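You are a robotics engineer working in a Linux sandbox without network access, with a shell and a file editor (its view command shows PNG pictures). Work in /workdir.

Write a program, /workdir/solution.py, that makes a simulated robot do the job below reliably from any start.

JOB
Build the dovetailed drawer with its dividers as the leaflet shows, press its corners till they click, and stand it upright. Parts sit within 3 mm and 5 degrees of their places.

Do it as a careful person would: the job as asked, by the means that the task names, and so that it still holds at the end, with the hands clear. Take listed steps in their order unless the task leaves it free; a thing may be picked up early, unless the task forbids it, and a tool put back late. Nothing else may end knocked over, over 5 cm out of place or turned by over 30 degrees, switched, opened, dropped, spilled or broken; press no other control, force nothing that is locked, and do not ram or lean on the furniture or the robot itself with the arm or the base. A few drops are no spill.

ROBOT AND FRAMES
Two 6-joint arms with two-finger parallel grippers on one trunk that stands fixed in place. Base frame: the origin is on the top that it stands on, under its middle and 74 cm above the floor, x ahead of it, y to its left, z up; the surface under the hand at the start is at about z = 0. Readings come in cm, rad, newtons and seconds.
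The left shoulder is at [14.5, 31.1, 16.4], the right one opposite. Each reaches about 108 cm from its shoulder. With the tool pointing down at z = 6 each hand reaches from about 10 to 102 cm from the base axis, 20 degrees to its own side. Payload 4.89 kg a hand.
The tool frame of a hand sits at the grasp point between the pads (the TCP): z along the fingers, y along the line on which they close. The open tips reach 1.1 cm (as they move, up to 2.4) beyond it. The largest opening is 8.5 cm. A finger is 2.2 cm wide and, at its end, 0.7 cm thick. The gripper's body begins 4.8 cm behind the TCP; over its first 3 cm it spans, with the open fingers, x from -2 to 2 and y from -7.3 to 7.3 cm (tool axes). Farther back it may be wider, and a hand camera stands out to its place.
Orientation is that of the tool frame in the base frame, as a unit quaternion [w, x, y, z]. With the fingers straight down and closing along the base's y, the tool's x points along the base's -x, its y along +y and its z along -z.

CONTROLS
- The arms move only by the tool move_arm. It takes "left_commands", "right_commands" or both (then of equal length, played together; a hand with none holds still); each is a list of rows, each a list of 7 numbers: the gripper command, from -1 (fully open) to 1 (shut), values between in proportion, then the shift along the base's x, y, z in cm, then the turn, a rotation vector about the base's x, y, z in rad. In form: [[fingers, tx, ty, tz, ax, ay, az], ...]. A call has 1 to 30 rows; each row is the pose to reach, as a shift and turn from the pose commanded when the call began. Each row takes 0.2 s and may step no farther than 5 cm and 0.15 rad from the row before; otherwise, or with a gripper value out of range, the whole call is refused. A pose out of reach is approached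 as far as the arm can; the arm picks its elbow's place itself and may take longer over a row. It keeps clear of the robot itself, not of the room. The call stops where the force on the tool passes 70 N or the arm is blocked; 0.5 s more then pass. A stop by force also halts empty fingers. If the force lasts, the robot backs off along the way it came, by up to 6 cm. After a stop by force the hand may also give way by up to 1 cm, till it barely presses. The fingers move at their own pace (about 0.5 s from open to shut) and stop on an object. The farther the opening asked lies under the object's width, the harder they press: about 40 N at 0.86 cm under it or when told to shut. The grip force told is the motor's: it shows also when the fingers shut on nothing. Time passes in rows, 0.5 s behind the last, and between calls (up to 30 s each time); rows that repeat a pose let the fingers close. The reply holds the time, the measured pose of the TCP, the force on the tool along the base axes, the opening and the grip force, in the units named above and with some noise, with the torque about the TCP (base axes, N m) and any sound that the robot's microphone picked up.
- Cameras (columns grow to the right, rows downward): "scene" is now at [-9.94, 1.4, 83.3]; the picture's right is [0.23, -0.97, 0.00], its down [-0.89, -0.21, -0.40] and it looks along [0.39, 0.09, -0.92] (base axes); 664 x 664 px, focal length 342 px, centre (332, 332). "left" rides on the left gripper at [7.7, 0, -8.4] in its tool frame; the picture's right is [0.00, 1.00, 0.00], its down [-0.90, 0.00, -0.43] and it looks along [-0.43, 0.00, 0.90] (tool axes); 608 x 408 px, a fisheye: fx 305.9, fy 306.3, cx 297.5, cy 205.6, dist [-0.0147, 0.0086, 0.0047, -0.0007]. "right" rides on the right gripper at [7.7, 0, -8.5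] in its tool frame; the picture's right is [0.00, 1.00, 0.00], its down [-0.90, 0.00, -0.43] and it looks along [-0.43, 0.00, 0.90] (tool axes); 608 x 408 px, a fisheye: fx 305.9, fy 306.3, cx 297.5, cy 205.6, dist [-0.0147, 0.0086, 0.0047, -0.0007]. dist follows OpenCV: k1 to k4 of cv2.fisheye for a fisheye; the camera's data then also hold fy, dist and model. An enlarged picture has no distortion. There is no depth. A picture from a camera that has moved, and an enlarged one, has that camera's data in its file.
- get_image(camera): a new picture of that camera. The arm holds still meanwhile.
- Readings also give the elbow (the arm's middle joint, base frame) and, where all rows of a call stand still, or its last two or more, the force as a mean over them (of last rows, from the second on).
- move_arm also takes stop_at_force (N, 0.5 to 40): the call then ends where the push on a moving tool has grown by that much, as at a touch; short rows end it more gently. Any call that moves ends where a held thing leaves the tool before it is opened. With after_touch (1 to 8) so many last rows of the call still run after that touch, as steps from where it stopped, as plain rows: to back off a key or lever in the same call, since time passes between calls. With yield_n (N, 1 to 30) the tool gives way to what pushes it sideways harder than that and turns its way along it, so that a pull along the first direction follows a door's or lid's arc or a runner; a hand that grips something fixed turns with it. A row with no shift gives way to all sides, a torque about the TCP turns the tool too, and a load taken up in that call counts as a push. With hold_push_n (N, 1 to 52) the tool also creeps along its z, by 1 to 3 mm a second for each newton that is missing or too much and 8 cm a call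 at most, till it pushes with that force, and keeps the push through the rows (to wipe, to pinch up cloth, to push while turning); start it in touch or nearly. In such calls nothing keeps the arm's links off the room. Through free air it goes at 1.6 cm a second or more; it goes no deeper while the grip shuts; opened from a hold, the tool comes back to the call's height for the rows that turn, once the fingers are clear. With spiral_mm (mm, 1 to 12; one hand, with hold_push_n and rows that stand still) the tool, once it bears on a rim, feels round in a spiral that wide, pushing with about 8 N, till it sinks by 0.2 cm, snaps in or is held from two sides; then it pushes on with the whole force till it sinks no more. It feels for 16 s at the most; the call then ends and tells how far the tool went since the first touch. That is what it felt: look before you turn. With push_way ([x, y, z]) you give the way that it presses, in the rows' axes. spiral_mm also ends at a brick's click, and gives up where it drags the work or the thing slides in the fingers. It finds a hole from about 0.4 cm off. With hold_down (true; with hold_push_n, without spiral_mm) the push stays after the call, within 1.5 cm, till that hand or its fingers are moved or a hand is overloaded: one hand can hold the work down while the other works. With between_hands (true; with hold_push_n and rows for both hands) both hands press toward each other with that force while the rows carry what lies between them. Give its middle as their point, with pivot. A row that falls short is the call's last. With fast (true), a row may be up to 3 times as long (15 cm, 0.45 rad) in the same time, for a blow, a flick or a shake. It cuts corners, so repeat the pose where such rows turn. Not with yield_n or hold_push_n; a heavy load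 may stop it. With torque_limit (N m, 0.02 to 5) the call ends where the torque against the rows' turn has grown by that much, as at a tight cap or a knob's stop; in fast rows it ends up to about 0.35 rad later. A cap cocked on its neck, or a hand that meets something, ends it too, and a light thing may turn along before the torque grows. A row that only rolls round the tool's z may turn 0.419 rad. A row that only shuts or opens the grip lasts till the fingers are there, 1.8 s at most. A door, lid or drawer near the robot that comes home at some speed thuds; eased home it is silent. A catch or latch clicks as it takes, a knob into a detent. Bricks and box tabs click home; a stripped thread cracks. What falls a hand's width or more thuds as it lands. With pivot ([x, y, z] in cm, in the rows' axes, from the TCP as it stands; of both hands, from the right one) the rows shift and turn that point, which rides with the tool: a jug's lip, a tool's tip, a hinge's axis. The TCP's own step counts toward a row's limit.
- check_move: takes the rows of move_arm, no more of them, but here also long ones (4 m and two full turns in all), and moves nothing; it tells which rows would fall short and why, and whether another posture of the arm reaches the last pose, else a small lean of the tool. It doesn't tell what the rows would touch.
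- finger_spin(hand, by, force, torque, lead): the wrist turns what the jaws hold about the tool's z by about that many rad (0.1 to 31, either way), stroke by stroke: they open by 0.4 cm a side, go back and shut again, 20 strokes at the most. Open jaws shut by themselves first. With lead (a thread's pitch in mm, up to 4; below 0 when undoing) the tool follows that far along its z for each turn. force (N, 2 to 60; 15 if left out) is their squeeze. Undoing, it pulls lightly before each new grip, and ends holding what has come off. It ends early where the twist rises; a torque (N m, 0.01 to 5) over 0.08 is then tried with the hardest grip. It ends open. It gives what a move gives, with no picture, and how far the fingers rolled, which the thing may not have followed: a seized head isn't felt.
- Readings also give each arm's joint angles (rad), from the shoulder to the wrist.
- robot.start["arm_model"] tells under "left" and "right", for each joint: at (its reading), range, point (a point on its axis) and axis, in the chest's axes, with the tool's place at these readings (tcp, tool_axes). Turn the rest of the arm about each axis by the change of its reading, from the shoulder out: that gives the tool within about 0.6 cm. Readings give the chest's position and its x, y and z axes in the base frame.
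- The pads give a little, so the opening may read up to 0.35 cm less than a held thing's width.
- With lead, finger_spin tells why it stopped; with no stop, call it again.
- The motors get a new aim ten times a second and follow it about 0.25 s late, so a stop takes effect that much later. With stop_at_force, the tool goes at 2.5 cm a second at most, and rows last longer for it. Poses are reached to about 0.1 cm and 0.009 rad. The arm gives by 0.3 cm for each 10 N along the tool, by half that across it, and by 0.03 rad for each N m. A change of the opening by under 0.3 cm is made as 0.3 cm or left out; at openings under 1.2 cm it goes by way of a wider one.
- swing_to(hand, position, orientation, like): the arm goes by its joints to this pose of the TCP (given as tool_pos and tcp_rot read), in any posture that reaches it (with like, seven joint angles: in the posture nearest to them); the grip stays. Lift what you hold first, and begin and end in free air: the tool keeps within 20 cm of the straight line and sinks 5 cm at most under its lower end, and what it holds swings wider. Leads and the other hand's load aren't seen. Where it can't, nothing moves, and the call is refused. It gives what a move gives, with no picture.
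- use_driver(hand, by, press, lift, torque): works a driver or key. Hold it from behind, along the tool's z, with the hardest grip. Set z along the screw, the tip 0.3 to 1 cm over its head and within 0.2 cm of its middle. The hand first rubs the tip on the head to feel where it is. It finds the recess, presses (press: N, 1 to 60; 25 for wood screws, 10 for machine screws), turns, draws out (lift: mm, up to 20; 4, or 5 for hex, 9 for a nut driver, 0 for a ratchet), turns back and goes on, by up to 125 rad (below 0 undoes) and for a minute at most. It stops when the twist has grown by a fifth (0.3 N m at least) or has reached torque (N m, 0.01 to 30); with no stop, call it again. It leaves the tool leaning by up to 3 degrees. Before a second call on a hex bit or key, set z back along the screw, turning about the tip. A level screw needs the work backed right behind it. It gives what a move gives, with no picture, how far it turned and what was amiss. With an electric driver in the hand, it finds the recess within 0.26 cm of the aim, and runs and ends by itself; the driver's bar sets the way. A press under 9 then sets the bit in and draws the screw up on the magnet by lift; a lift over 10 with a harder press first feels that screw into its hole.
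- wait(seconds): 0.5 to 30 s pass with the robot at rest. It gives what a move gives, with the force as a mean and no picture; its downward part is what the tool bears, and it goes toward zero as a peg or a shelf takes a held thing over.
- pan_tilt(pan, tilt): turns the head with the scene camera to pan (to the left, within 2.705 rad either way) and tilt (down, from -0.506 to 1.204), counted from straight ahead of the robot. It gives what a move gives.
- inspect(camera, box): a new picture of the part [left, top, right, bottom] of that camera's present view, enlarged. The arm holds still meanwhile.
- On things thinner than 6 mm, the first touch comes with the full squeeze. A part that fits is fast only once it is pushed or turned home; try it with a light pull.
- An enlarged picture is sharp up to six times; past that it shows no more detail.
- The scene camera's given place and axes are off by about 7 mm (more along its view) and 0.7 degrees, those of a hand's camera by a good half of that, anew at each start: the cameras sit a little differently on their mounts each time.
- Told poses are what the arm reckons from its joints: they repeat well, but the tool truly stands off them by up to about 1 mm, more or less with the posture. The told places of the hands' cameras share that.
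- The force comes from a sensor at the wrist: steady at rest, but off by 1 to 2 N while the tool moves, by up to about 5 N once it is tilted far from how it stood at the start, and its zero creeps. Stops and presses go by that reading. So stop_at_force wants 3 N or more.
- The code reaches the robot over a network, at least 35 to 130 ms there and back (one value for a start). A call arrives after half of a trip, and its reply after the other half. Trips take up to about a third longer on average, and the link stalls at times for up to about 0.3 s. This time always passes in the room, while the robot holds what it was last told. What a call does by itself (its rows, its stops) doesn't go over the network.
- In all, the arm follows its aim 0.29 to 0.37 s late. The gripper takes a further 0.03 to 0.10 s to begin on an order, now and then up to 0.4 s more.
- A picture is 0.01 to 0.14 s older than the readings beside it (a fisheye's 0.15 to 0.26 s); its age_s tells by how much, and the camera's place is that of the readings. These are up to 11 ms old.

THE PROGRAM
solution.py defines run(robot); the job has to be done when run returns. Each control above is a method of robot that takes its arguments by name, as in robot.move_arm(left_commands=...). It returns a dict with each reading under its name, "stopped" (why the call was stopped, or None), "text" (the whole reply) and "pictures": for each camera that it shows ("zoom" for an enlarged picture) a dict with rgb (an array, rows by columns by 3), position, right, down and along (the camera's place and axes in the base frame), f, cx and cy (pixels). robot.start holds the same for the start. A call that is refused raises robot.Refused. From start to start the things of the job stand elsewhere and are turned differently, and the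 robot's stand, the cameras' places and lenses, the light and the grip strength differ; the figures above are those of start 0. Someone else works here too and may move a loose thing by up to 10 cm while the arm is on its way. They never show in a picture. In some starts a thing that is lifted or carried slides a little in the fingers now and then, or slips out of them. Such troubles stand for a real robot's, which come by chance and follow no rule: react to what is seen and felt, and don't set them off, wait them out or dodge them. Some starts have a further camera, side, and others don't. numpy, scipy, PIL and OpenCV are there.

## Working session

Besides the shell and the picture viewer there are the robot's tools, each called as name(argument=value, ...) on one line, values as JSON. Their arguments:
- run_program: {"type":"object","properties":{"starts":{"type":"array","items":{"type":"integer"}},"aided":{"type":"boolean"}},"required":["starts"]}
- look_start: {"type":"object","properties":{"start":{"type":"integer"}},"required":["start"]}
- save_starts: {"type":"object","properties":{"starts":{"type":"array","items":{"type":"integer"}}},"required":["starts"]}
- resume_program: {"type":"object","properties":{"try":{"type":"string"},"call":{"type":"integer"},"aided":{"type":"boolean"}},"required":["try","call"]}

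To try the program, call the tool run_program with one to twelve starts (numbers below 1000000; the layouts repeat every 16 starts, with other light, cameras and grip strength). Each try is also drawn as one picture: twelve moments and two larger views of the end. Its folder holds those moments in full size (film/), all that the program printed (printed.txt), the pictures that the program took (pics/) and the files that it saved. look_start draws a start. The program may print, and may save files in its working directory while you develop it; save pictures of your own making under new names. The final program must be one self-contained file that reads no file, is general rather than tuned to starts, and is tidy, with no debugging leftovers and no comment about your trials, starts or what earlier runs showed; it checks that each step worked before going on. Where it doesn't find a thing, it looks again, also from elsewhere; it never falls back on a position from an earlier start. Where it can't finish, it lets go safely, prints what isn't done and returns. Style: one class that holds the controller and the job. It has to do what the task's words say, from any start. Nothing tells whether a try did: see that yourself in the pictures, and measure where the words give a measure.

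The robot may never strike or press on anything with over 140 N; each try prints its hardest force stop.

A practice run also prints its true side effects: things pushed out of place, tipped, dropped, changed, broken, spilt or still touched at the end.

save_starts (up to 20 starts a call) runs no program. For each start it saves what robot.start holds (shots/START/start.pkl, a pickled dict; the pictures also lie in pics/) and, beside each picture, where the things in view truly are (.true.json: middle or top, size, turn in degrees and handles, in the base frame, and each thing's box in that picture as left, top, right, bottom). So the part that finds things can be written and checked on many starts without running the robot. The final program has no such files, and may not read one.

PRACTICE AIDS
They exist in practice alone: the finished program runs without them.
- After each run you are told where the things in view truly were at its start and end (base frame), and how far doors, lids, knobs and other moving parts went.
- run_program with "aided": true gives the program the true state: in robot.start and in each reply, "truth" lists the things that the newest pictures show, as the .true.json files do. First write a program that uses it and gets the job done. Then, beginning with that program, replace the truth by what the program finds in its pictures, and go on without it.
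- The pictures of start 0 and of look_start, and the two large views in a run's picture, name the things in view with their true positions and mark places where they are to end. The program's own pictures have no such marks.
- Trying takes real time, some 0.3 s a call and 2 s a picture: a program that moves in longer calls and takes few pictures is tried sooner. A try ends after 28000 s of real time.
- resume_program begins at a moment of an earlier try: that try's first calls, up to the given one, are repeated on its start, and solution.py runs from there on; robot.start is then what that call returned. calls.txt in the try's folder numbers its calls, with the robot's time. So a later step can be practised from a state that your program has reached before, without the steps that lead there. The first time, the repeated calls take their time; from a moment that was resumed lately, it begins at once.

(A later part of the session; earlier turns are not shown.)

```bash
cd /workdir; cat src/d_robot.py src/e_seeing.py
```

```text
# ---------------------------------------------------------------- the robot at work

TRIES = 12


class Trouble(Exception):
    """A step did not go as it should."""


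class DrawerBuilder:
    def __init__(self, robot):
        self.robot, self.now = robot, robot.start
        self.arms = {hand: make_arm(robot.start, hand) for hand in HANDS}
        self.aim = {hand: self.tool(hand) for hand in HANDS}
        self.jaw = {hand: -1.0 for hand in HANDS}
        self.held = {hand: None for hand in HANDS}
        self.cameras = {hand: Record(lens=robot.start["pictures"][hand], pose=SAME, told=SAME,
                                     eye=inverse(self.tool(hand)) @ camera_pose(robot.start["pictures"][hand]),
                                     doubt=[0.4, 0.4, 0.7] + [0.007] * 3) for hand in HANDS}
        self.parts = make_parts()
        self.drawer = self.parts["left side"]
        self.members = [(self.drawer.shape, SAME)]
        self.unseen = Record(shape=bulk([block((5, 120), (-120, 120), (-1, 20)), block((50, 120), (-120, 120), (0, 28))]),
                             pose=SAME)
        self.mat, self.site, self.walls, self.clicks, self.setbacks = None, None, WALLS, 0, []
        self.dice, self.mood = np.random.default_rng(0), np.zeros((2, 3, 4))

    def whim(self, hand, tool):
        """A chance cost of a pose, drawn anew after each setback, that makes the next try differ from the last."""
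        return np.sum(self.mood[HANDS.index(hand)] * tool[:3] * [1, 1, 1, 0.03])

    # ------------------------------------------------------------ moving

    def tool(self, hand):
        w, x, y, z = self.now[hand + "_tcp_rot"]
        return pose(self.now[hand + "_tool_pos"], Rotation.from_quat([x, y, z, w]).as_matrix())

    def opening(self, hand):
        return self.now[hand + "_gripper_width"]

    def force(self, hand):
        return np.array(self.now.get(hand + "_mean force", self.now[hand + "_force"]))

    def feel(self):
        """Takes in the last reply: clicks, and whether a held part is still there."""
        self.clicks += str(self.now.get("heard")).count("snap")
        for hand, part in self.held.items():
            if part:
                part.pose = self.tool(hand) @ part.grip
                if "left the tool" in str(self.now["stopped"]) or self.opening(hand) < part.width / 2:
                    self.held[hand], part.lost, part.fallen = None, True, True
                    raise Trouble(f"the {part.name} slipped out of the fingers")

    def play(self, hand, path, guard=None):
        """Runs the tool through the poses; True if a touch of `guard` newtons ended that early."""
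        options = {"stop_at_force": guard} if guard else {}
        for k in range(0, len(path), 28):
            stretch = path[k:k + 28]
            rows = [[self.jaw[hand]] + difference(self.aim[hand], tool).tolist() for tool in stretch]
            self.now = self.robot.move_arm(**{hand + "_commands": rows}, **options)
            miss = difference(stretch[-1], self.tool(hand))
            give = 0.05 * np.linalg.norm(self.force(hand))
            short = np.linalg.norm(miss[:3]) > 0.4 + give or np.linalg.norm(miss[3:]) > 0.03 + 0.1 * give
            stopped = self.now["stopped"]
            self.aim[hand] = self.tool(hand) if stopped or short else stretch[-1]
            self.feel()
            if guard and stopped:
                return True
            if stopped or short:
                raise Trouble(f"the {hand} arm did not get through ({stopped or 'out of reach'})")
        return False

    def move(self, hand, goal, pace=1.0, guard=None):
        return self.play(hand, between(self.aim[hand], goal, pace) + [goal] * 2, guard)

    def fingers(self, hand, opening):
        command = float(np.clip(1 - opening / 4.25, -1, 1))
        if command != self.jaw[hand]:
            self.jaw[hand] = command
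            self.play(hand, [self.aim[hand]])

    def free_hands(self):
        return [hand for hand in HANDS if not self.held[hand]]

    def things(self, *apart):
        return [part for part in self.parts.values() if not part.lost and all(part is not other for other in apart)]

    def sections(self, hand, tool):
        """The balls that fill an arm, by its sections."""
        return vars(arm_balls(self.arms[hand], joints_for(self.arms[hand], tool), self.opening(hand)))

    def arm_body(self, hand, tool):
        """An arm as an obstacle, with the distance that the robot keeps from itself."""
        return Record(balls=np.vstack([balls + [0, 0, 0, 2 if name == "camera" else 4]
                                       for name, balls in self.sections(hand, tool).items()]))

    def obstacles(self, hand):
        """All that stands in this hand's way, the other arm included."""
        return [self.arm_body(OTHER[hand], self.aim[OTHER[hand]]), self.unseen] + self.things(self.held[hand])

    def room(self, hand, tool, bodies, opening, load=None, handled=(), deft=1):
        """The least gap between the arm, with its tool at this pose, and itself or the bodies.
        The fingers may touch those that are handled, and their gap to the others counts `deft` times."""
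        arm = self.arms[hand]
        joints = joints_for(arm, tool)
        if joints is None or (abs(joints - arm.limits.mean(1)) > np.ptp(arm.limits, axis=1) / 2 - 0.06).any():
            return -np.inf
        mine = arm_balls(arm, joints, opening)
        stiff = np.vstack([mine.wrist + [0, 0, 0, WRIST_MARGIN], mine.camera, mine.palm])
        forearm = mine.forearm + [0, 0, 0, LINK_MARGIN]
        outer, trunk = np.vstack([mine.fingers, stiff, forearm]), np.vstack([mine.base, mine.upper, POLE])
        if (outer[:, 2] - outer[:, 3]).min() < -0.1 or abs(np.cos(joints[4])) > 0.83 or joints[2] < 0.25:
            return -np.inf
        gaps = [gap(np.vstack([mine.wrist, mine.palm, mine.fingers]), trunk).min() - 4,
                gap(mine.camera, np.vstack([trunk, mine.forearm])).min() - 2.2, (forearm[:, 2] - forearm[:, 3]).min()]
        gaps += [clearance(mine.upper, body).min() + 2 for body in bodies if body is not self.unseen]
        if load is not None:
            points = as_balls(apply(tool @ load.grip, load.shape.points[::6]))
            outer = np.vstack([outer, points])
            gaps += [points[:, 2].min(), gap(points, trunk).min() - LINK_MARGIN]
        weights = np.where(np.arange(len(outer)) < len(mine.fingers), deft, 1)
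        return min(gaps + [(clearance(outer, body) * weights).min() for body in bodies]
                   + [clearance(stiff, body).min() for body in handled])

    def route(self, hand, goal, tries=400):
        """Poses that lead to the goal by the joints: detours grow from both ends till they meet."""
        arm, bodies = self.arms[hand], self.obstacles(hand)

        def room(tool):
            return min(self.room(hand, tool, bodies, self.opening(hand), self.held[hand]), tool[2, 3] - 2.4)

        def wanted(tool):
            return min(2.5, *(spare + 0.15 * np.linalg.norm(tool[:3, 3] - place) for place, spare in ends))

        def free(start, end):
            path = swing(arm, start, end)
            return all(room(tool) >= wanted(tool) for offset in (2, 0, 3, 1) for tool in path[offset::4])

        ends = [(tool[:3, 3], room(tool) - 0.3) for tool in (self.aim[hand], goal)]
        if ends[1][1] < -0.3:
            return None
        trees = [[[joints_for(arm, tool)]] for tool in (self.aim[hand], goal)]
        for attempt in range(tries):
            mine, others = trees[attempt % 2], trees[1 - attempt % 2]
            branch = mine[self.dice.integers(len(mine))]
            if attempt:
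                step = self.dice.normal([0, 0, 8, 0, 0, 0], [5, 5, 5, 0.15, 0.15, 0.15]) * self.dice.uniform(0.3, 1.5)
                joints = joints_for(arm, moved(posture(arm, branch[-1])[0], step))
                if joints is None or not free(branch[-1], joints):
                    continue
                branch = branch + [joints]
                mine.append(branch)
            partner = max(others, key=lambda other: posture(arm, other[-1])[0][2, 3] * self.dice.random())
            if free(branch[-1], partner[-1]):
                stops, path = (partner + branch[::-1]) if attempt % 2 else (branch + partner[::-1]), []
                while len(stops) > 1:
                    last = next(k for k in range(len(stops) - 1, 0, -1) if k == 1 or free(stops[0], stops[k]))
                    path += swing(arm, stops[0], stops[last])
                    stops = stops[last:]
                return path + [goal] * 2
        return None

    def travel(self, hand, goal):
        path = self.route(hand, goal)
        if path is None:
            raise Trouble(f"there is no free way for the {hand} arm")
        self.play(hand, path)

    def back_off(self, hand):
        """Draws the empty fingers clear: along their length, or straight up if the arm has no room for that."""
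        ways, bodies = (self.aim[hand] @ shift(z=-6), shift(z=6) @ self.aim[hand]), self.obstacles(hand)[:2]
        self.move(hand, max(ways, key=lambda tool: min(self.room(hand, tool, bodies, self.opening(hand)), 0)), guard=15)

    def fixtures(self, hand):
        """What stands in this hand's way besides the parts, while the other hand is parked."""
        return [self.arm_body(OTHER[hand], self.parking(OTHER[hand])), self.unseen]

    def parking(self, hand):
        return tool_pose((34, self.arms[hand].side * 60, 35), self.arms[hand].side * 30)

    def park(self, hand):
        if np.linalg.norm(difference(self.aim[hand], self.parking(hand))) > 0.5:
            self.travel(hand, self.parking(hand))
    # ------------------------------------------------------------ seeing

    def screens(self, hand, tool):
        """What of the robot may come before this hand's camera, with its tool at this pose."""
        other = OTHER[hand]
        mine, theirs = self.sections(hand, tool), self.sections(other, self.tool(other))
        links = [arm[name] for arm in (mine, theirs) for name in ("base", "upper", "forearm", "wrist")]
        links.append(theirs["camera"])
        return [Record(balls=np.vstack(links)), Record(shape=gripper(round(self.opening(hand), 1)), pose=tool),
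                Record(shape=gripper(round(self.opening(other), 1)), pose=self.tool(other))]

    def view(self, hand, points, margin=10):
        """An enlarged picture of the points by a hand's camera."""
        camera = self.cameras[hand]
        lens, size = camera.lens, np.array(camera.lens["rgb"].shape[1::-1])
        local = apply(inverse(self.tool(hand) @ camera.eye @ camera.pose), points)
        radius = np.hypot(local[:, 0], local[:, 1])
        angle = np.arctan2(radius, local[:, 2])
        bent = angle * np.polyval(list(lens["dist"][::-1]) + [1], angle ** 2) / np.maximum(radius, 1e-9)
        pixels = np.clip(local[:, :2] * bent[:, None] * lens["f"] + [lens["cx"], lens["cy"]], 0, size)
        middle, half = (pixels.max(0) + pixels.min(0)) / 2, np.clip(np.ptp(pixels, axis=0) / 2 + margin, 50, 240)
        box = np.clip([middle - half, middle + half], 0, size).astype(int).ravel().tolist()
        view = make_view(self.robot.inspect(camera=hand, box=box)["pictures"]["zoom"], camera, 0.01)
        view.screens = self.screens(hand, self.tool(hand))
        return view

    def vantage(self, hand, spots, sights, ranges, watched=(), sweeps=()):
        """Takes the hand to where its camera sees the spots from near one of the directions `sights`, past all
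        but the watched things and clear of the other arm's poses `sweeps`; False if there is no such place."""
        middle, arm = spots.mean(0), self.arms[hand]
        self.fingers(hand, 8.5)
        bodies = self.obstacles(hand) + [self.arm_body(OTHER[hand], tool) for tool in sweeps]
        mount, present = inverse(self.cameras[hand].eye), joints_for(arm, self.aim[hand])
        rolls, options, choices = [spin(Z, roll) @ spin(X, -9) for roll in range(0, 360, 45)], [], []
        for azimuth, elevation in itertools.product(range(0, 360, 15), (10, 20, 32, 45, 58, 70, 82)):
            axes = spin(Z, azimuth) @ spin(Y, 90 + elevation)
            angle = np.arccos(np.clip(max(sights @ -axes[:3, 2]), -1, 1))
            for far, roll in itertools.product(ranges if angle < 0.7 else (), rolls):
                eye = pose(middle - far * axes[:3, 2]) @ axes @ roll
                joints, local = joints_for(arm, eye @ mount), apply(inverse(eye), spots)
                if joints is not None and (abs(local[:, :2]) < local[:, 2:] * [1.0, 0.65]).all():
                    options.append((angle + far / 50 + 0.06 * abs(joints - present).max() + self.whim(hand, eye) / 3, eye))
        for cost, eye in sorted(options, key=lambda option: option[0]):
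            tool = eye @ mount
            if len(choices) < 80 and tool[2, 3] > 6 and self.room(hand, tool, bodies, 8.5) > 2:
                screens = self.screens(hand, tool) + self.things(*watched)
                choices.append((cost + 2 * np.any([hidden(body, spots, eye[:3, 3]) for body in screens], 0).mean(), tool))
        for _, tool in sorted(choices, key=lambda choice: choice[0])[:8]:
            path = self.route(hand, tool, 80)
            if path:
                self.play(hand, path)
                return True
        return False

    def overview(self, place, sight=Z):
        """A view from above of the table around a place, by the nearer free hand; none if neither gets there."""
        place = np.r_[place[:2], 0]
        spots = place + block((-11, 0, 11), (-11, 0, 11), [0])
        for hand in sorted(self.free_hands(), key=lambda hand: np.linalg.norm(self.arms[hand].base - place)):
            self.park(OTHER[hand])
            if self.vantage(hand, spots, unit(np.array([sight])), (46, 50), self.things()):
                return [self.view(hand, place + block((-20, 20), (-20, 20), [0]), 0)]
        return []

    def inside_mat(self, points):
        """How far the points lie inside the mat's outline."""
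        return -(self.mat[:, :2] @ np.atleast_2d(points)[:, :2].T + self.mat[:, 2:]).max(0)

    def grounded(self, body):
        """The lift that sets a body on the mat or on the bare table."""
        return shift(z=0.2 * (self.inside_mat(centre(body))[0] > 0) - apply(body.pose, body.shape.points)[:, 2].min())

    def group(self, part):
        """The part with all that shares a holder with it."""
        return [other for other in self.parts.values() if other is part or part.stand and other.stand == part.stand]

    def locate(self, part, views):
        """Moves a part and its group to where the views show them best; True if that is sure."""
        group = self.group(part)
        whole, known, best, found = together(group), self.things(*group), 0, SAME
        for place, view in candidates(views, whole, known):
            guess = Record(shape=whole.shape, pose=place)
            far = max(np.linalg.norm(centre(guess) - view.pose[:3, 3]) / 45, 1)
            search([view], guess, lattice((E[0], 0.6 * far, 0.2), (E[1], 0.6 * far, 0.2), (E[5], 0.06, 0.02)), blur=0.25)
            probes = [Record(shape=body.shape, pose=guess.pose @ body.pose, doubt=[0.5 * far] * 3 + [0.02] * 3)
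                      for body in group]
            fit([view], probes, known, far * np.array([0.5, 0.3, 0.2, 0.15]))
            merit = np.mean([probe.share * framed(view, apply(probe.pose, probe.shape.points)).mean() for probe in probes])
            if merit > best:
                best, found = merit, self.grounded(guess) @ guess.pose
        for body in group:
            body.pose, body.merit, body.lost = found @ body.pose, best, best < min(body.sure for body in group)
        return not part.lost

    def retrieve(self, part, place):
        """Looks around a place, from three sides, for a fallen part, however it lies."""
        views = [view for sight in ((0.3, 0.45, 1), (-0.3, 0, 1), (0.3, -0.45, 1)) for view in self.overview(place, sight)]
        if part is self.drawer and len(self.members) > 1:
            for angle in (90, 0):
                if part.lost:
                    part.pose = part.origin @ spin(X, angle)
                    part.fallen = not self.locate(part, views)
        elif len(views) > 1:
            self.pick_out(part, views)

    def pick_out(self, part, views):
        """Moves a part to the pose, resting on the table or on the known things, that the views show best."""
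        known, (frame, half), last, best = self.things(part), plank(part.shape), part.pose[:3, :3], 0
        fresh = [unexplained(view, known, part.ruddy) for view in views]
        places = [box @ inverse(frame) @ twin for box in planks(fresh, half, known) for twin in twins(part.shape)]
        for place in [part.origin] + places:
            guess = Record(shape=part.shape, pose=place, doubt=[0.5] * 3 + [0.1] * 3)
            fit(views, [guess], known, (0.3, 0.2, 0.15))
            points = as_balls(apply(guess.pose, part.shape.points))
            sunk = min([points[:, 2].min()] + [np.percentile(clearance(points, body), 10) for body in known])
            merit = guess.share * search(fresh, guess, np.zeros((1, 6)), known) * (100 + np.trace(last.T @ place[:3, :3]))
            if guess.share > 0.35 and sunk > -0.4 and merit > best:
                best, part.pose, part.merit, part.lost = merit, guess.pose, guess.share, guess.share < min(part.sure, 0.55)

    def find(self, part, views=()):
        """Looks for a part in the views, then from above where it seems to be, then from other places.
        A faint find counts once the next look agrees with it."""
        way, places = part.pose[:3, 1], block((26, 48), range(-48, 73, 24), [0])
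        if views:
            self.locate(part, views)
        for place in [centre(part)] + sorted(places, key=lambda place: np.linalg.norm(place - centre(part))):
            if not part.lost:
                break
            before, part.merit = centre(part), 0
            self.retrieve(part, place) if part.fallen else self.locate(part, self.overview(place))
            if part.merit > 0.65 * part.sure and np.linalg.norm(centre(part) - before) < 1:
                for body in self.group(part):
                    body.lost = False
        if part.name == "front" and not part.fallen and part.pose[:3, 1] @ way < 0:
            # Face down, the front looks alike both ways round.
            part.pose = slid(part, centre(part), 180)
        if part.lost:
            raise Trouble(f"the {part.name} is nowhere to be seen")

    def survey(self):
        """Finds the mat by the head camera, and all the things around it by the hands' cameras."""
        for hand in HANDS:
            self.move(hand, shift(z=max(0, 36 - self.aim[hand][2, 3])) @ self.aim[hand], 2.5)
        for hand in HANDS:
            self.park(hand)
        for pan in (0.0, 0.4, -0.4, None):
            scene = make_view(self.robot.get_image(camera="scene")["pictures"]["scene"], Record(pose=SAME), 0.01)
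            outline = green_sheet(scene)
            if outline is not None:
                break
            if pan is None:
                raise Trouble("the mat is nowhere to be seen")
            self.now = self.robot.pan_tilt(pan=pan, tilt=1.15)
        middle = np.r_[(outline.min(0) + outline.max(0)) / 2, 0]
        box = project(scene, middle + block((16, 50), (-40, 40), (0, 28)))
        box = np.clip([box.min(0), box.max(0)], 0, scene.mask.shape[::-1]).astype(int).ravel().tolist()
        behind = make_view(self.robot.inspect(camera="scene", box=box)["pictures"]["zoom"], scene.mount, 0.01)
        views = self.overview(middle + 50 * Y) + self.overview(middle + 25 * Y)
        for view in self.overview(middle):
            views.append(view)
            outline = next(sheet for sheet in (green_sheet(view), outline) if sheet is not None)
        self.mat = ConvexHull(outline).equations
        views += self.overview(middle + (-6, -30, 0)) + self.overview(middle + (17, -32, 0))
        leaflet = self.parts["leaflet"]
        self.find(leaflet, [behind])
        behind.stance.doubt = stance_doubt(1)
        refit(views + [behind], leaflet, (), (1.8, 1.2, 0.7, 0.4), 2)
        for name in ("left side", "back", "rack", "right side", "front", "holder"):
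            part = self.parts[name]
            if name == "front":
                part.pose = slid(part, centre(part), heading(self.parts["back"].pose[:3, 1]) - heading(part.pose[:3, 1]))
            self.find(part, views)
        self.unseen = Record(shape=bulk([block((10, 80), (-120, 120), (0, 28))]), pose=shift(x=centre(leaflet)[0]))

    def calibrate(self, hand):
        """Finds how the camera truly sits on the hand, from several views of the left side."""
        side, camera, views = self.drawer, self.cameras[hand], []
        if side.lost:
            self.find(side)
        self.park(OTHER[hand])
        self.fingers(hand, 8.5)
        before, bodies, taken = side.pose, self.obstacles(hand), [np.zeros(4)]
        stops = []
        for dx, dy, yaw in block((-4, 0, 4, 9), (-10, -5, 0, 5, 10), range(-120, 121, 20)):
            tool = tool_pose(centre(side) + (dx, dy, 21.5), yaw)
            local = apply(inverse(tool @ camera.eye), corners(side))
            if (abs(local[:, :2]) < local[:, 2:] * [0.9, 0.6]).all() and self.room(hand, tool, bodies, 8.5) > 2:
                stops.append((np.r_[dx, dy, 10 * np.cos(np.radians(yaw)), 10 * np.sin(np.radians(yaw))], tool))
        while stops and len(views) < 5:
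            stop, tool = stops.pop(np.argmax([np.linalg.norm(stop - taken, axis=1).min() for stop, _ in stops]))
            path = self.route(hand, tool, 80)
            if path:
                self.play(hand, path)
                taken.append(stop)
                view, probe = self.view(hand, corners(side), 25), Record(shape=side.shape, pose=side.pose)
                search([view], probe, lattice((E[0], 2, 0.25), (E[1], 2, 0.25), (E[2], 1, 0.5), (E[5], 0.06, 0.02)), blur=0.3)
                view.stance.pose, view.stance.doubt = side.pose @ inverse(probe.pose) @ view.stance.pose, stance_doubt(0.02)
                views.append(view)
        refit(views, side, (), (0.35, 0.25, 0.15, 0.1, 0.06), 2, mounts=[camera])
        if len(views) < 3 or side.share < side.sure:
            side.pose, side.lost, camera.pose = before, True, SAME
            raise Trouble(f"the {hand} camera could not be calibrated")

    def spot(self, hand, part, wide=True):
        """Pins a resting part down by one picture from where the hand is; it is lost if it is not about there."""
        group, along = self.group(part), lengthwise(part)
        before, whole = [body.pose for body in group], together(group)
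        view = self.view(hand, corners(whole if wide else part), 30)
        ways = np.r_[along, 0, 0, 0], np.r_[np.cross(Z, along), 0, 0, 0], E[5]
        if wide:
            search([view], whole, lattice(*zip(ways, (9, 1.8, 0.09), (0.3, 0.3, 0.03))), self.things(*group), 0.3)
            for body in group:
                body.pose = whole.pose @ body.pose
        search([view], part, lattice(*zip(ways, (1.2, 0.5, 0.03), (0.1, 0.1, 0.01))), self.things(), 0.12)
        refit([view], part, self.things(), (0.25, 0.15, 0.1, 0.06))
        if part.share < part.sure * (0.55 if self.setbacks else 0.65) or part.seen < 30:
            for body, place in zip(group, before):
                body.pose, body.lost = place, True
            raise Trouble(f"the {part.name} is not where it was")

    def glances(self, hand, regions, both):
        """Views of the regions by this hand's camera, whose place counts as true, and by the other's."""
        views = []
        for side, spread in ((hand, 0.02), (OTHER[hand], 0.12))[:1 + both]:
            mine = [self.view(side, points, 5) for points in regions]
            for view in mine:
                view.stance = mine[0].stance
                view.stance.doubt = stance_doubt(spread)
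            views += mine
        return views

    def gauge(self, hand, part, views, far, beside=()):
        """Measures how a held part lies, together with the bodies beside it, and so how it has slid in the fingers."""
        bodies, results = [part, *beside], []
        starts = [[body.pose for body in bodies]]
        unslide(views, part, self.tool(hand), beside, far)
        part.doubt = slack_doubt(part.grip)
        for poses in starts + [[body.pose for body in bodies], None]:
            for body, place in zip(bodies, poses or max(results, key=lambda result: result[0])[1]):
                body.pose = place
            part.told = part.pose
            fit(views, bodies, self.things(), (0.2, 0.12, 0.07, 0.05) if poses else (0.07, 0.05))
            results.append((part.share, [body.pose for body in bodies]))
        if part.share < 0.3:
            part.pose = self.tool(hand) @ part.grip
            raise Trouble(f"the {part.name} is not where it should be in the fingers")
        part.grip = inverse(self.tool(hand)) @ part.pose

    def examine(self, hand, part):
        """Looks at the inner face of a held wall to see on which side its groove runs."""
        inward = unit((centre(self.drawer) - centre(part)) * [1, 1, 0]) + 0.5 * Z
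        if self.vantage(OTHER[hand], corners(part), unit(inward[None]), (26, 32, 38), [part]):
            views, shares = self.glances(hand, [corners(part)], True), []
            for twin in twins(part.shape)[::3]:
                probe = Record(shape=part.shape, pose=part.pose @ twin, doubt=slack_doubt(part.grip))
                unslide(views, probe, self.tool(hand), self.things(part), 3.5)
                fit(views, [probe], self.things(part))
                shares.append((probe.share + 0.04 * (twin is SAME), twin))
            twin = max(shares, key=lambda share: share[0])[1]
            part.grip, part.pose, part.fallen = part.grip @ twin, part.pose @ twin, False
            if twin is not SAME:
                raise Trouble(f"the {part.name} is the wrong way round")

    def look(self, hand, part, watched, close):
        """Measures how the held part lies to the drawer."""
        drawer, before = self.drawer, self.drawer.pose
        keys = apply(shift(z=self.misfit(part)[:, 2].mean()) @ drawer.pose @ part.seat, part.keys)
        cubes = [key + block(*[(-3, 3) if close else (-7, 7)] * 3) for key in keys]
        views = self.glances(hand, cubes if close else [np.vstack(cubes)], watched)
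        if not close:
            search(views, drawer, lattice((E[0], 1.2, 0.15), (E[1], 1.2, 0.15), (E[5], 0.06, 0.015)), self.things(), 0.2)
        refit(views, drawer, self.things(), (0.3, 0.2, 0.12), 0.3)
        if drawer.share < 0.3:
            drawer.pose, drawer.lost = before, True
            raise Trouble("the drawer is not where it was")
        self.gauge(hand, part, views, 1.5 if close else 3.5, [drawer])
        return views

    def seated(self, hand, part, watched):
        """Whether the pictures show the held part in its seat, or there about as clearly as anywhere."""
        views = self.look(hand, part, watched, False)
        probe = Record(shape=part.shape, pose=self.drawer.pose @ part.seat, doubt=[0.06] * 3 + [0.004] * 3)
        fit(views, [probe], self.things(part), (0.1, 0.07, 0.05))
        return abs(self.misfit(part)).max() < 0.35 or probe.share > 0.85 * part.share
```

```bash
cd /workdir; cat src/f_handling.py
```

```text
    # ------------------------------------------------------------ handling

    def effort(self, hand, tool):
        """How awkward a pose is for a hand."""
        return 2 * (1 + tool[2, 2]) + np.linalg.norm(tool[:2, 3] - self.arms[hand].base[:2]) / 100 + self.whim(hand, tool)

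    def gaps(self, hand, tool, back, opening, bodies, handled=()):
        """The room that a hand has at a pose, and on its way there."""
        yield self.room(hand, tool, bodies, opening, handled=handled, deft=3)
        yield self.room(hand, pose(back) @ tool, bodies, opening, handled=handled, deft=3)

    def placings(self, hand, part, hold, base, bodies):
        """The ways (cost, gaps, seat) in which a part, so held, can go into a drawer that has the pose `base`."""
        for seat in part.seats:
            tool = base @ seat @ hold.tool
            if tool[2, 2] < -0.5 and abs(hold.tool[1, 1]) > 0.9 and hold.offset < 6:
                yield (0.15 * hold.offset + self.effort(hand, tool),
                       self.gaps(hand, tool, (part.ready + 5) * Z, hold.opening, bodies), seat)

    def plan(self, part, base, others, choices):
        """The room, and the best hand and hold of the choices, for bringing a part into a drawer that has the pose
        `base`; without one, for taking it up by an end so that it can be handed over."""
        options = []
        for hand in self.free_hands():
            bodies = self.fixtures(hand) + others
            for hold in choices:
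                grasp, up = part.pose @ hold.tool, part.pose[:3, :3] @ hold.up
                if grasp[2, 2] < -0.1 and up[2] > -0.2:
                    outward = np.linalg.norm(np.cross(apply(hold.tool, -3 * Z) - part.shape.middle, hold.up))
                    ends = [(-0.4 * outward, (), None)] if base is None else self.placings(hand, part, hold, base, bodies)
                    for cost, gaps, seat in ends:
                        cost += self.effort(hand, grasp)
                        if seat is not None:
                            cost += 0.05 * np.linalg.norm(difference(part.pose, base @ seat)[3:])
                        taking = self.gaps(hand, grasp, 10 * up, hold.opening, bodies, [part])
                        options.append((cost, itertools.chain(taking, gaps), (hand, hold)))
        return roomiest(options)

    def clasp(self, hand, part, hold):
        """Sets the open fingers round a part from close by, and shuts them."""
        grasp = part.pose @ hold.tool
        self.move(hand, grasp, 0.4, guard=6)
        if (self.tool(hand) - grasp)[:3, 3] @ part.pose[:3, :3] @ hold.up > 0.35:
            raise Trouble(f"the fingers did not get round the {part.name}")
        if hold.width > 2:
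            self.fingers(hand, hold.width + 0.4)
        self.fingers(hand, 0)
        if not hold.width / 2 < self.opening(hand) < hold.width + 0.3:
            self.fingers(hand, hold.opening)
            raise Trouble(f"the fingers did not get hold of the {part.name}")
        part.grip, part.width = squeezed(inverse(self.tool(hand)) @ part.pose, part.shape), hold.width
        self.held[hand] = part

    def drag(self, part):
        """Slides a part that lies too tight for the fingers out into the open, under their shut tips."""
        others, (frame, half), options = self.things(part), plank(part.shape), []
        frame, points = part.pose @ frame, apply(part.pose, part.shape.points[::4]) + 0.3 * Z

        def free(places):
            return min(clearance(as_balls(places), body).min() for body in others)

        def gaps(hand, tool, step):
            yield 3 + 5 * min(free(np.vstack(np.linspace(points, points + step, 8))) - min(free(points), 0.3), 0)
            for goal in (tool, shift(z=7) @ tool, pose(step / 2) @ tool, pose(step) @ tool):
                yield self.room(hand, goal, self.fixtures(hand) + others, 0, deft=3)

        tops = apply(frame, block((-5, 0, 5), (-5, 0, 5) if half[1] > 7 else [0], [np.copysign(half[2], frame[2, 2])]))
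        for angle, far, top in itertools.product(range(0, 360, 15), (5, 9, 13), tops):
            step = apply(spin(Z, angle), far * lengthwise(part))
            onto_mat = np.diff(self.inside_mat([top, top + step]).clip(-5, 0))[0]
            cost = 0.1 * far + 0.3 * top[2] - 0.01 * step @ (top - frame[:3, 3]) + max(onto_mat, 0)
            cost -= min(free([frame[:3, 3] + step]), half[1] + 4.5)
            # Too steeply downhill, the fingertips would slide off.
            cost += 100 * max(0.77 - abs(unit(0.5 * unit(step) - Z) @ frame[:3, 2]), 0)
            for hand, yaw in itertools.product(self.free_hands(), range(0, 360, 90)):
                tool = pinch(top, heading(frame[:3, 0]) + yaw, 0, 0)
                options.append((cost + self.effort(hand, tool), gaps(hand, tool, step), (hand, tool, step)))
        choice = roomiest(options)[1]
        if choice:
            hand, tool, step = choice
            self.park(OTHER[hand])
            self.touch(hand, tool)
            self.press(hand, 10)
            self.move(hand, pose(step) @ self.aim[hand], 0.5, guard=22)

    def touch(self, hand, tool, opening=0):
        """Sets the fingertips down at this pose."""
        self.fingers(hand, opening)
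        self.travel(hand, shift(z=7) @ tool)
        self.move(hand, shift(z=0.8) @ tool)
        if not self.move(hand, shift(z=-0.7) @ tool, 0.15, guard=5):
            raise Trouble("the fingertips met nothing")

    def scoop(self, part):
        """Takes up a plate that lies flat: one hand stops its far rim while a pad of the other raises the near
        rim and slides under it.  Tells which hand has it; None if there is no room."""
        others, options = self.things(part), []

        def gaps(hand, path, stop):
            yield from self.gaps(OTHER[hand], stop, 7 * Z, 0, self.fixtures(OTHER[hand]) + others)
            bodies = [self.arm_body(OTHER[hand], stop), self.unseen] + others
            for tool in [shift(z=7) @ path[0]] + path:
                yield self.room(hand, tool, bodies, SCOOP_OPENING, deft=3)

        square = [hold for hold in holds(part) if hold.offset == 0 and hold.tool[:3, 2] @ hold.up < -0.99]
        stops = [pinch((-1.6, 0, 0), yaw, lean, 0) for yaw in range(0, 360, 90) for lean in (0, 25, -25)]
        stops = [stop for stop in stops if stop[0, 2] < 0.01]
        for hand, hold, twin, stop in itertools.product(HANDS, square, twins(part.shape)[:2], stops):
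            place, length = part.pose @ twin, np.ptp(part.shape.points @ hold.up)
            outward, side = place[:3, :3] @ hold.up, -np.sign((place @ hold.tool)[2, 1])
            hinge = pose(centre(part) - length / 2 * outward - 0.2 * Z) @ spin(Z, heading(outward))
            path, stop = scooping(hinge, length + 0.8, side), hinge @ stop
            cost = self.effort(hand, path[0]) + self.effort(OTHER[hand], stop) - hold.up[2] / 2
            options.append((cost, gaps(hand, path, stop), (hand, hold, hinge, length, side, stop)))
        choice = roomiest(options)[1]
        if not choice:
            return None
        hand, hold, hinge, length, side, stop = choice
        self.park(hand)
        self.touch(OTHER[hand], stop)
        self.press(OTHER[hand], 8)
        part.origin, part.lost = part.pose, True
        self.touch(hand, scooping(hinge, length + 0.8, side)[0], SCOOP_OPENING)
        if not self.move(hand, pose(-2.6 * hinge[:3, 0]) @ self.aim[hand], 0.15, guard=8):
            raise Trouble(f"the pad did not meet the rim of the {part.name}")
        path = scooping(hinge, length, side)
        hinge = pose((self.aim[hand] - path[0])[:3, 3] - 0.25 * hinge[:3, 0]) @ hinge
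        path = [self.aim[hand]] + scooping(hinge, length, side)
        self.play(hand, [tool for ends in zip(path, path[1:]) for tool in between(*ends, 0.5)] + path[-1:] * 2)
        part.pose = self.aim[hand] @ inverse(hold.tool)
        self.clasp(hand, part, hold)
        part.lost = False
        self.back_off(OTHER[hand])
        self.move(hand, shift(z=6) @ self.aim[hand], 0.7)
        return hand

    def pick_up(self, part, base):
        if part.lost:
            self.find(part)
        others, choices, before = self.things(part), list(holds(part)), centre(part)
        choice = self.plan(part, base, others, choices)[1] or self.plan(part, None, others, choices)[1]
        if not choice:
            hand = part.name == "bottom" and np.ptp(corners(part)[:, 2]) < 1 and self.scoop(part)
            if hand:
                return hand
            part.lost = True
            if part.fallen:
                self.drag(part)
            raise Trouble(f"there is no room to take the {part.name}")
        hand, hold = choice

        def above(height, aside=0.0):
            return part.pose @ pose(height * hold.up + aside * hold.tool[:3, 1]) @ hold.tool

        # Seen right on its edge, a thin plate shows too little of itself.
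        aside = max((-1, 1), key=lambda way: self.room(hand, above(10, 7 * way), others, hold.opening)) * (hold.width < 0.5)
        self.park(OTHER[hand])
        self.fingers(hand, hold.opening)
        self.travel(hand, above(10, 7 * aside))
        self.spot(hand, part)
        if np.linalg.norm(centre(part) - before) > 3:
            raise Trouble(f"the {part.name} has been moved")
        self.move(hand, above(part.bite + 1.5, 3 * aside))
        self.spot(hand, part, wide=False)
        if aside:
            self.move(hand, above(part.bite + 1.5))
        self.clasp(hand, part, hold)
        part.origin, part.stand = part.pose, None
        lifts = [pose(6 * Z + along * lengthwise(part)) @ self.aim[hand] for along in (0, 3, -3, 6, -6)]
        self.move(hand, max(lifts, key=lambda tool: min(self.room(hand, tool, [], hold.width, part), 0.3)), 0.7)
        return hand

    def meeting(self, giver, part, hold, place):
        """The gaps of both arms as a part, at this pose, passes from one hand to the other."""
        taker, bodies = OTHER[giver], self.things(part) + [self.unseen]
        giving, taking = place @ inverse(part.grip), place @ hold.tool
        yield self.room(giver, giving, bodies, part.width, part) - 1
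        yield self.room(taker, taking, bodies, hold.opening) - 1
        yield from self.gaps(taker, taking, 9 * place[:3, :3] @ hold.up, hold.opening, [self.arm_body(giver, giving)])
        yield self.room(giver, giving @ shift(z=-6), [self.arm_body(taker, taking)], part.width + 2, deft=3)

    def hand_over(self, giver, base):
        """Passes the held part to the other hand, if possible into a hold in which it can be fitted."""
        part, taker = self.held[giver], OTHER[giver]
        self.park(taker)
        mine, bodies, options = inverse(part.grip), self.fixtures(taker) + self.things(part), []
        balls = np.vstack(list(hand_balls(mine, part.width + 2).values()))
        for hold in holds(part):
            if gap(np.vstack(list(hand_balls(hold.tool, hold.opening).values())), balls).min() > 4:
                fits = roomiest(self.placings(taker, part, hold, base, bodies))[1] is not None
                cost = 0.15 * hold.offset + 1 + hold.tool[:3, 2] @ hold.up if fits else 5 - 0.4 * hold.offset
                apart = unit(apply(mine, -20 * Z) - apply(hold.tool, -20 * Z)) * self.arms[giver].side
                ahead = unit(np.cross(mine[:3, 2] + hold.tool[:3, 2] + 0.01, apart))
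                for _ in range(40 if fits else 4):
                    middle = self.dice.uniform((30, -20, 14), (50, 20, 30))
                    place = (pose(middle) @ turn(self.dice.normal(0, (0.2, 0.5, 0.4)))
                             @ pose(axes=np.array([ahead, apart, np.cross(ahead, apart)])) @ pose(-part.shape.middle))
                    awkward = self.effort(giver, place @ mine) + self.effort(taker, place @ hold.tool)
                    options.append((cost + 0.3 * awkward + middle[2] / 30, self.meeting(giver, part, hold, place), (hold, place)))
        choice = roomiest(options)[1]
        if not choice or self.held[taker]:
            raise Trouble(f"the {part.name} cannot be handed over")
        hold, place = choice
        self.travel(giver, place @ mine)
        self.fingers(taker, hold.opening)
        for height, far in ((9, 3.5), (part.bite + 2, 1)):
            goal = part.pose @ pose(height * hold.up) @ hold.tool
            self.travel(taker, goal) if far > 1 else self.move(taker, goal)
            before = part.pose
            self.gauge(giver, part, self.glances(taker, [corners(part)], True), far)
            if abs(corners(part) - apply(before, part.shape.box)).max() > 1.5:
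                raise Trouble(f"the {part.name} has slid in the fingers")
        self.clasp(taker, part, hold)
        self.release(giver, self.opening(giver) + 2)
        return taker

    def fetch(self, part, base):
        """Gets a part into a hand, held so that it can go into a drawer that has the pose `base`; tells which hand."""
        hand = next((hand for hand in HANDS if self.held[hand] is part), None) or self.pick_up(part, base)
        for _ in range(4):
            tool = inverse(part.grip)
            hold = Record(tool=tool, opening=part.width + part.slack,
                          offset=abs(apply(tool, tip_reach(part.width) * Z) - part.shape.middle)[np.ptp(part.shape.box, axis=0).argmax()] - 0.7)
            part.seat = roomiest(self.placings(hand, part, hold, base, self.fixtures(hand) + self.things(part)))[1]
            if part.seat is not None:
                self.park(OTHER[hand])
                return hand
            hand = self.hand_over(hand, base)
        raise Trouble(f"there is no way to hold the {part.name} for fitting it")

    def release(self, hand, opening):
        self.held[hand] = None
        self.move(hand, self.tool(hand), 0.3)
        self.fingers(hand, opening)
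        self.back_off(hand)

    def misfit(self, part, height=0.0):
        """How far a part's key points are from their places, or from this height above them."""
        return apply(part.pose, part.keys) - apply(shift(z=height) @ self.drawer.pose @ part.seat, part.keys)

    def come_down(self, hand, goal):
        """Reaches the goal with every joint coming from the same side, so that their friction tells alike."""
        arm = self.arms[hand]
        joints, above = (joints_for(arm, tool) for tool in (goal, shift(z=1) @ goal))
        if joints is None or above is None:
            raise Trouble(f"the {hand} arm is at the end of its reach")
        start = posture(arm, above + np.where(above < joints - 0.002, -1, 1) * [0.005, 0, 0, 0.008, 0.012, 0.016])[0]
        self.play(hand, between(self.aim[hand], start, 0.7) + [start] + between(start, goal, 0.3) + [goal] * 2)

    def align(self, hand, part, watched):
        """Brings the held part right over its seat, till a close look agrees."""
        for attempt in range(5):
            if attempt:
                self.look(hand, part, watched, True)
            settled = attempt and abs(self.misfit(part, part.ready)).max() < 0.3
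            for _ in range(5):
                error = abs(self.misfit(part, part.ready))
                if (error <= (0.04, 0.04, 0.15)).all():
                    break
                step = difference(part.pose, shift(z=part.ready) @ self.drawer.pose @ part.seat, part.shape.middle)
                goal = moved(part.pose, step * (1 if error.max() > 0.15 else 0.7), part.shape.middle)
                self.come_down(hand, goal @ inverse(part.pose) @ self.aim[hand])
            if settled:
                return
        raise Trouble(f"the {part.name} does not come into line")

    def sink(self, hand, part):
        """Lowers the held part into its seat; where it catches, it feels round in a small circle."""
        catches = 0
        while catches < 3:
            height, top = self.misfit(part)[:, 2].mean(), self.aim[hand]
            mouth, home = shift(z=-min(1.2, height)) @ top, shift(z=-height - 0.3) @ top
            self.play(hand, between(top, mouth, 0.12) + between(mouth, home, 0.25), guard=4 + catches)
            left = self.misfit(part)[:, 2].mean()
            if left < 0.28:
                return
            catches = catches + 1 if left > height - 0.6 else 0
            here, radius = shift(z=-0.1) @ self.aim[hand], 0.07 + 0.04 * catches
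            self.play(hand, [spin(Z, 45 * k, here[:3, 3]) @ shift(x=radius) @ spin(Z, -45 * k, here[:3, 3]) @ here
                             for k in range(12)] + [here])
        raise Trouble(f"the {part.name} does not go in")

    def press(self, hand, least, clicks=0, stride=0.2):
        """Pushes straight down in steps with at least this force, and harder till so many clicks have been heard."""
        rest = self.force(hand)
        for _ in range(20):
            push = self.force(hand) - rest
            missing = (least if self.clicks >= clicks else 50) - push[2]
            if missing < 0:
                return
            deeper = min(stride, 0.1 + 0.03 * missing)
            self.move(hand, shift(0.012 * push[0], 0.012 * push[1], -deeper) @ self.aim[hand], stride / 2)
```

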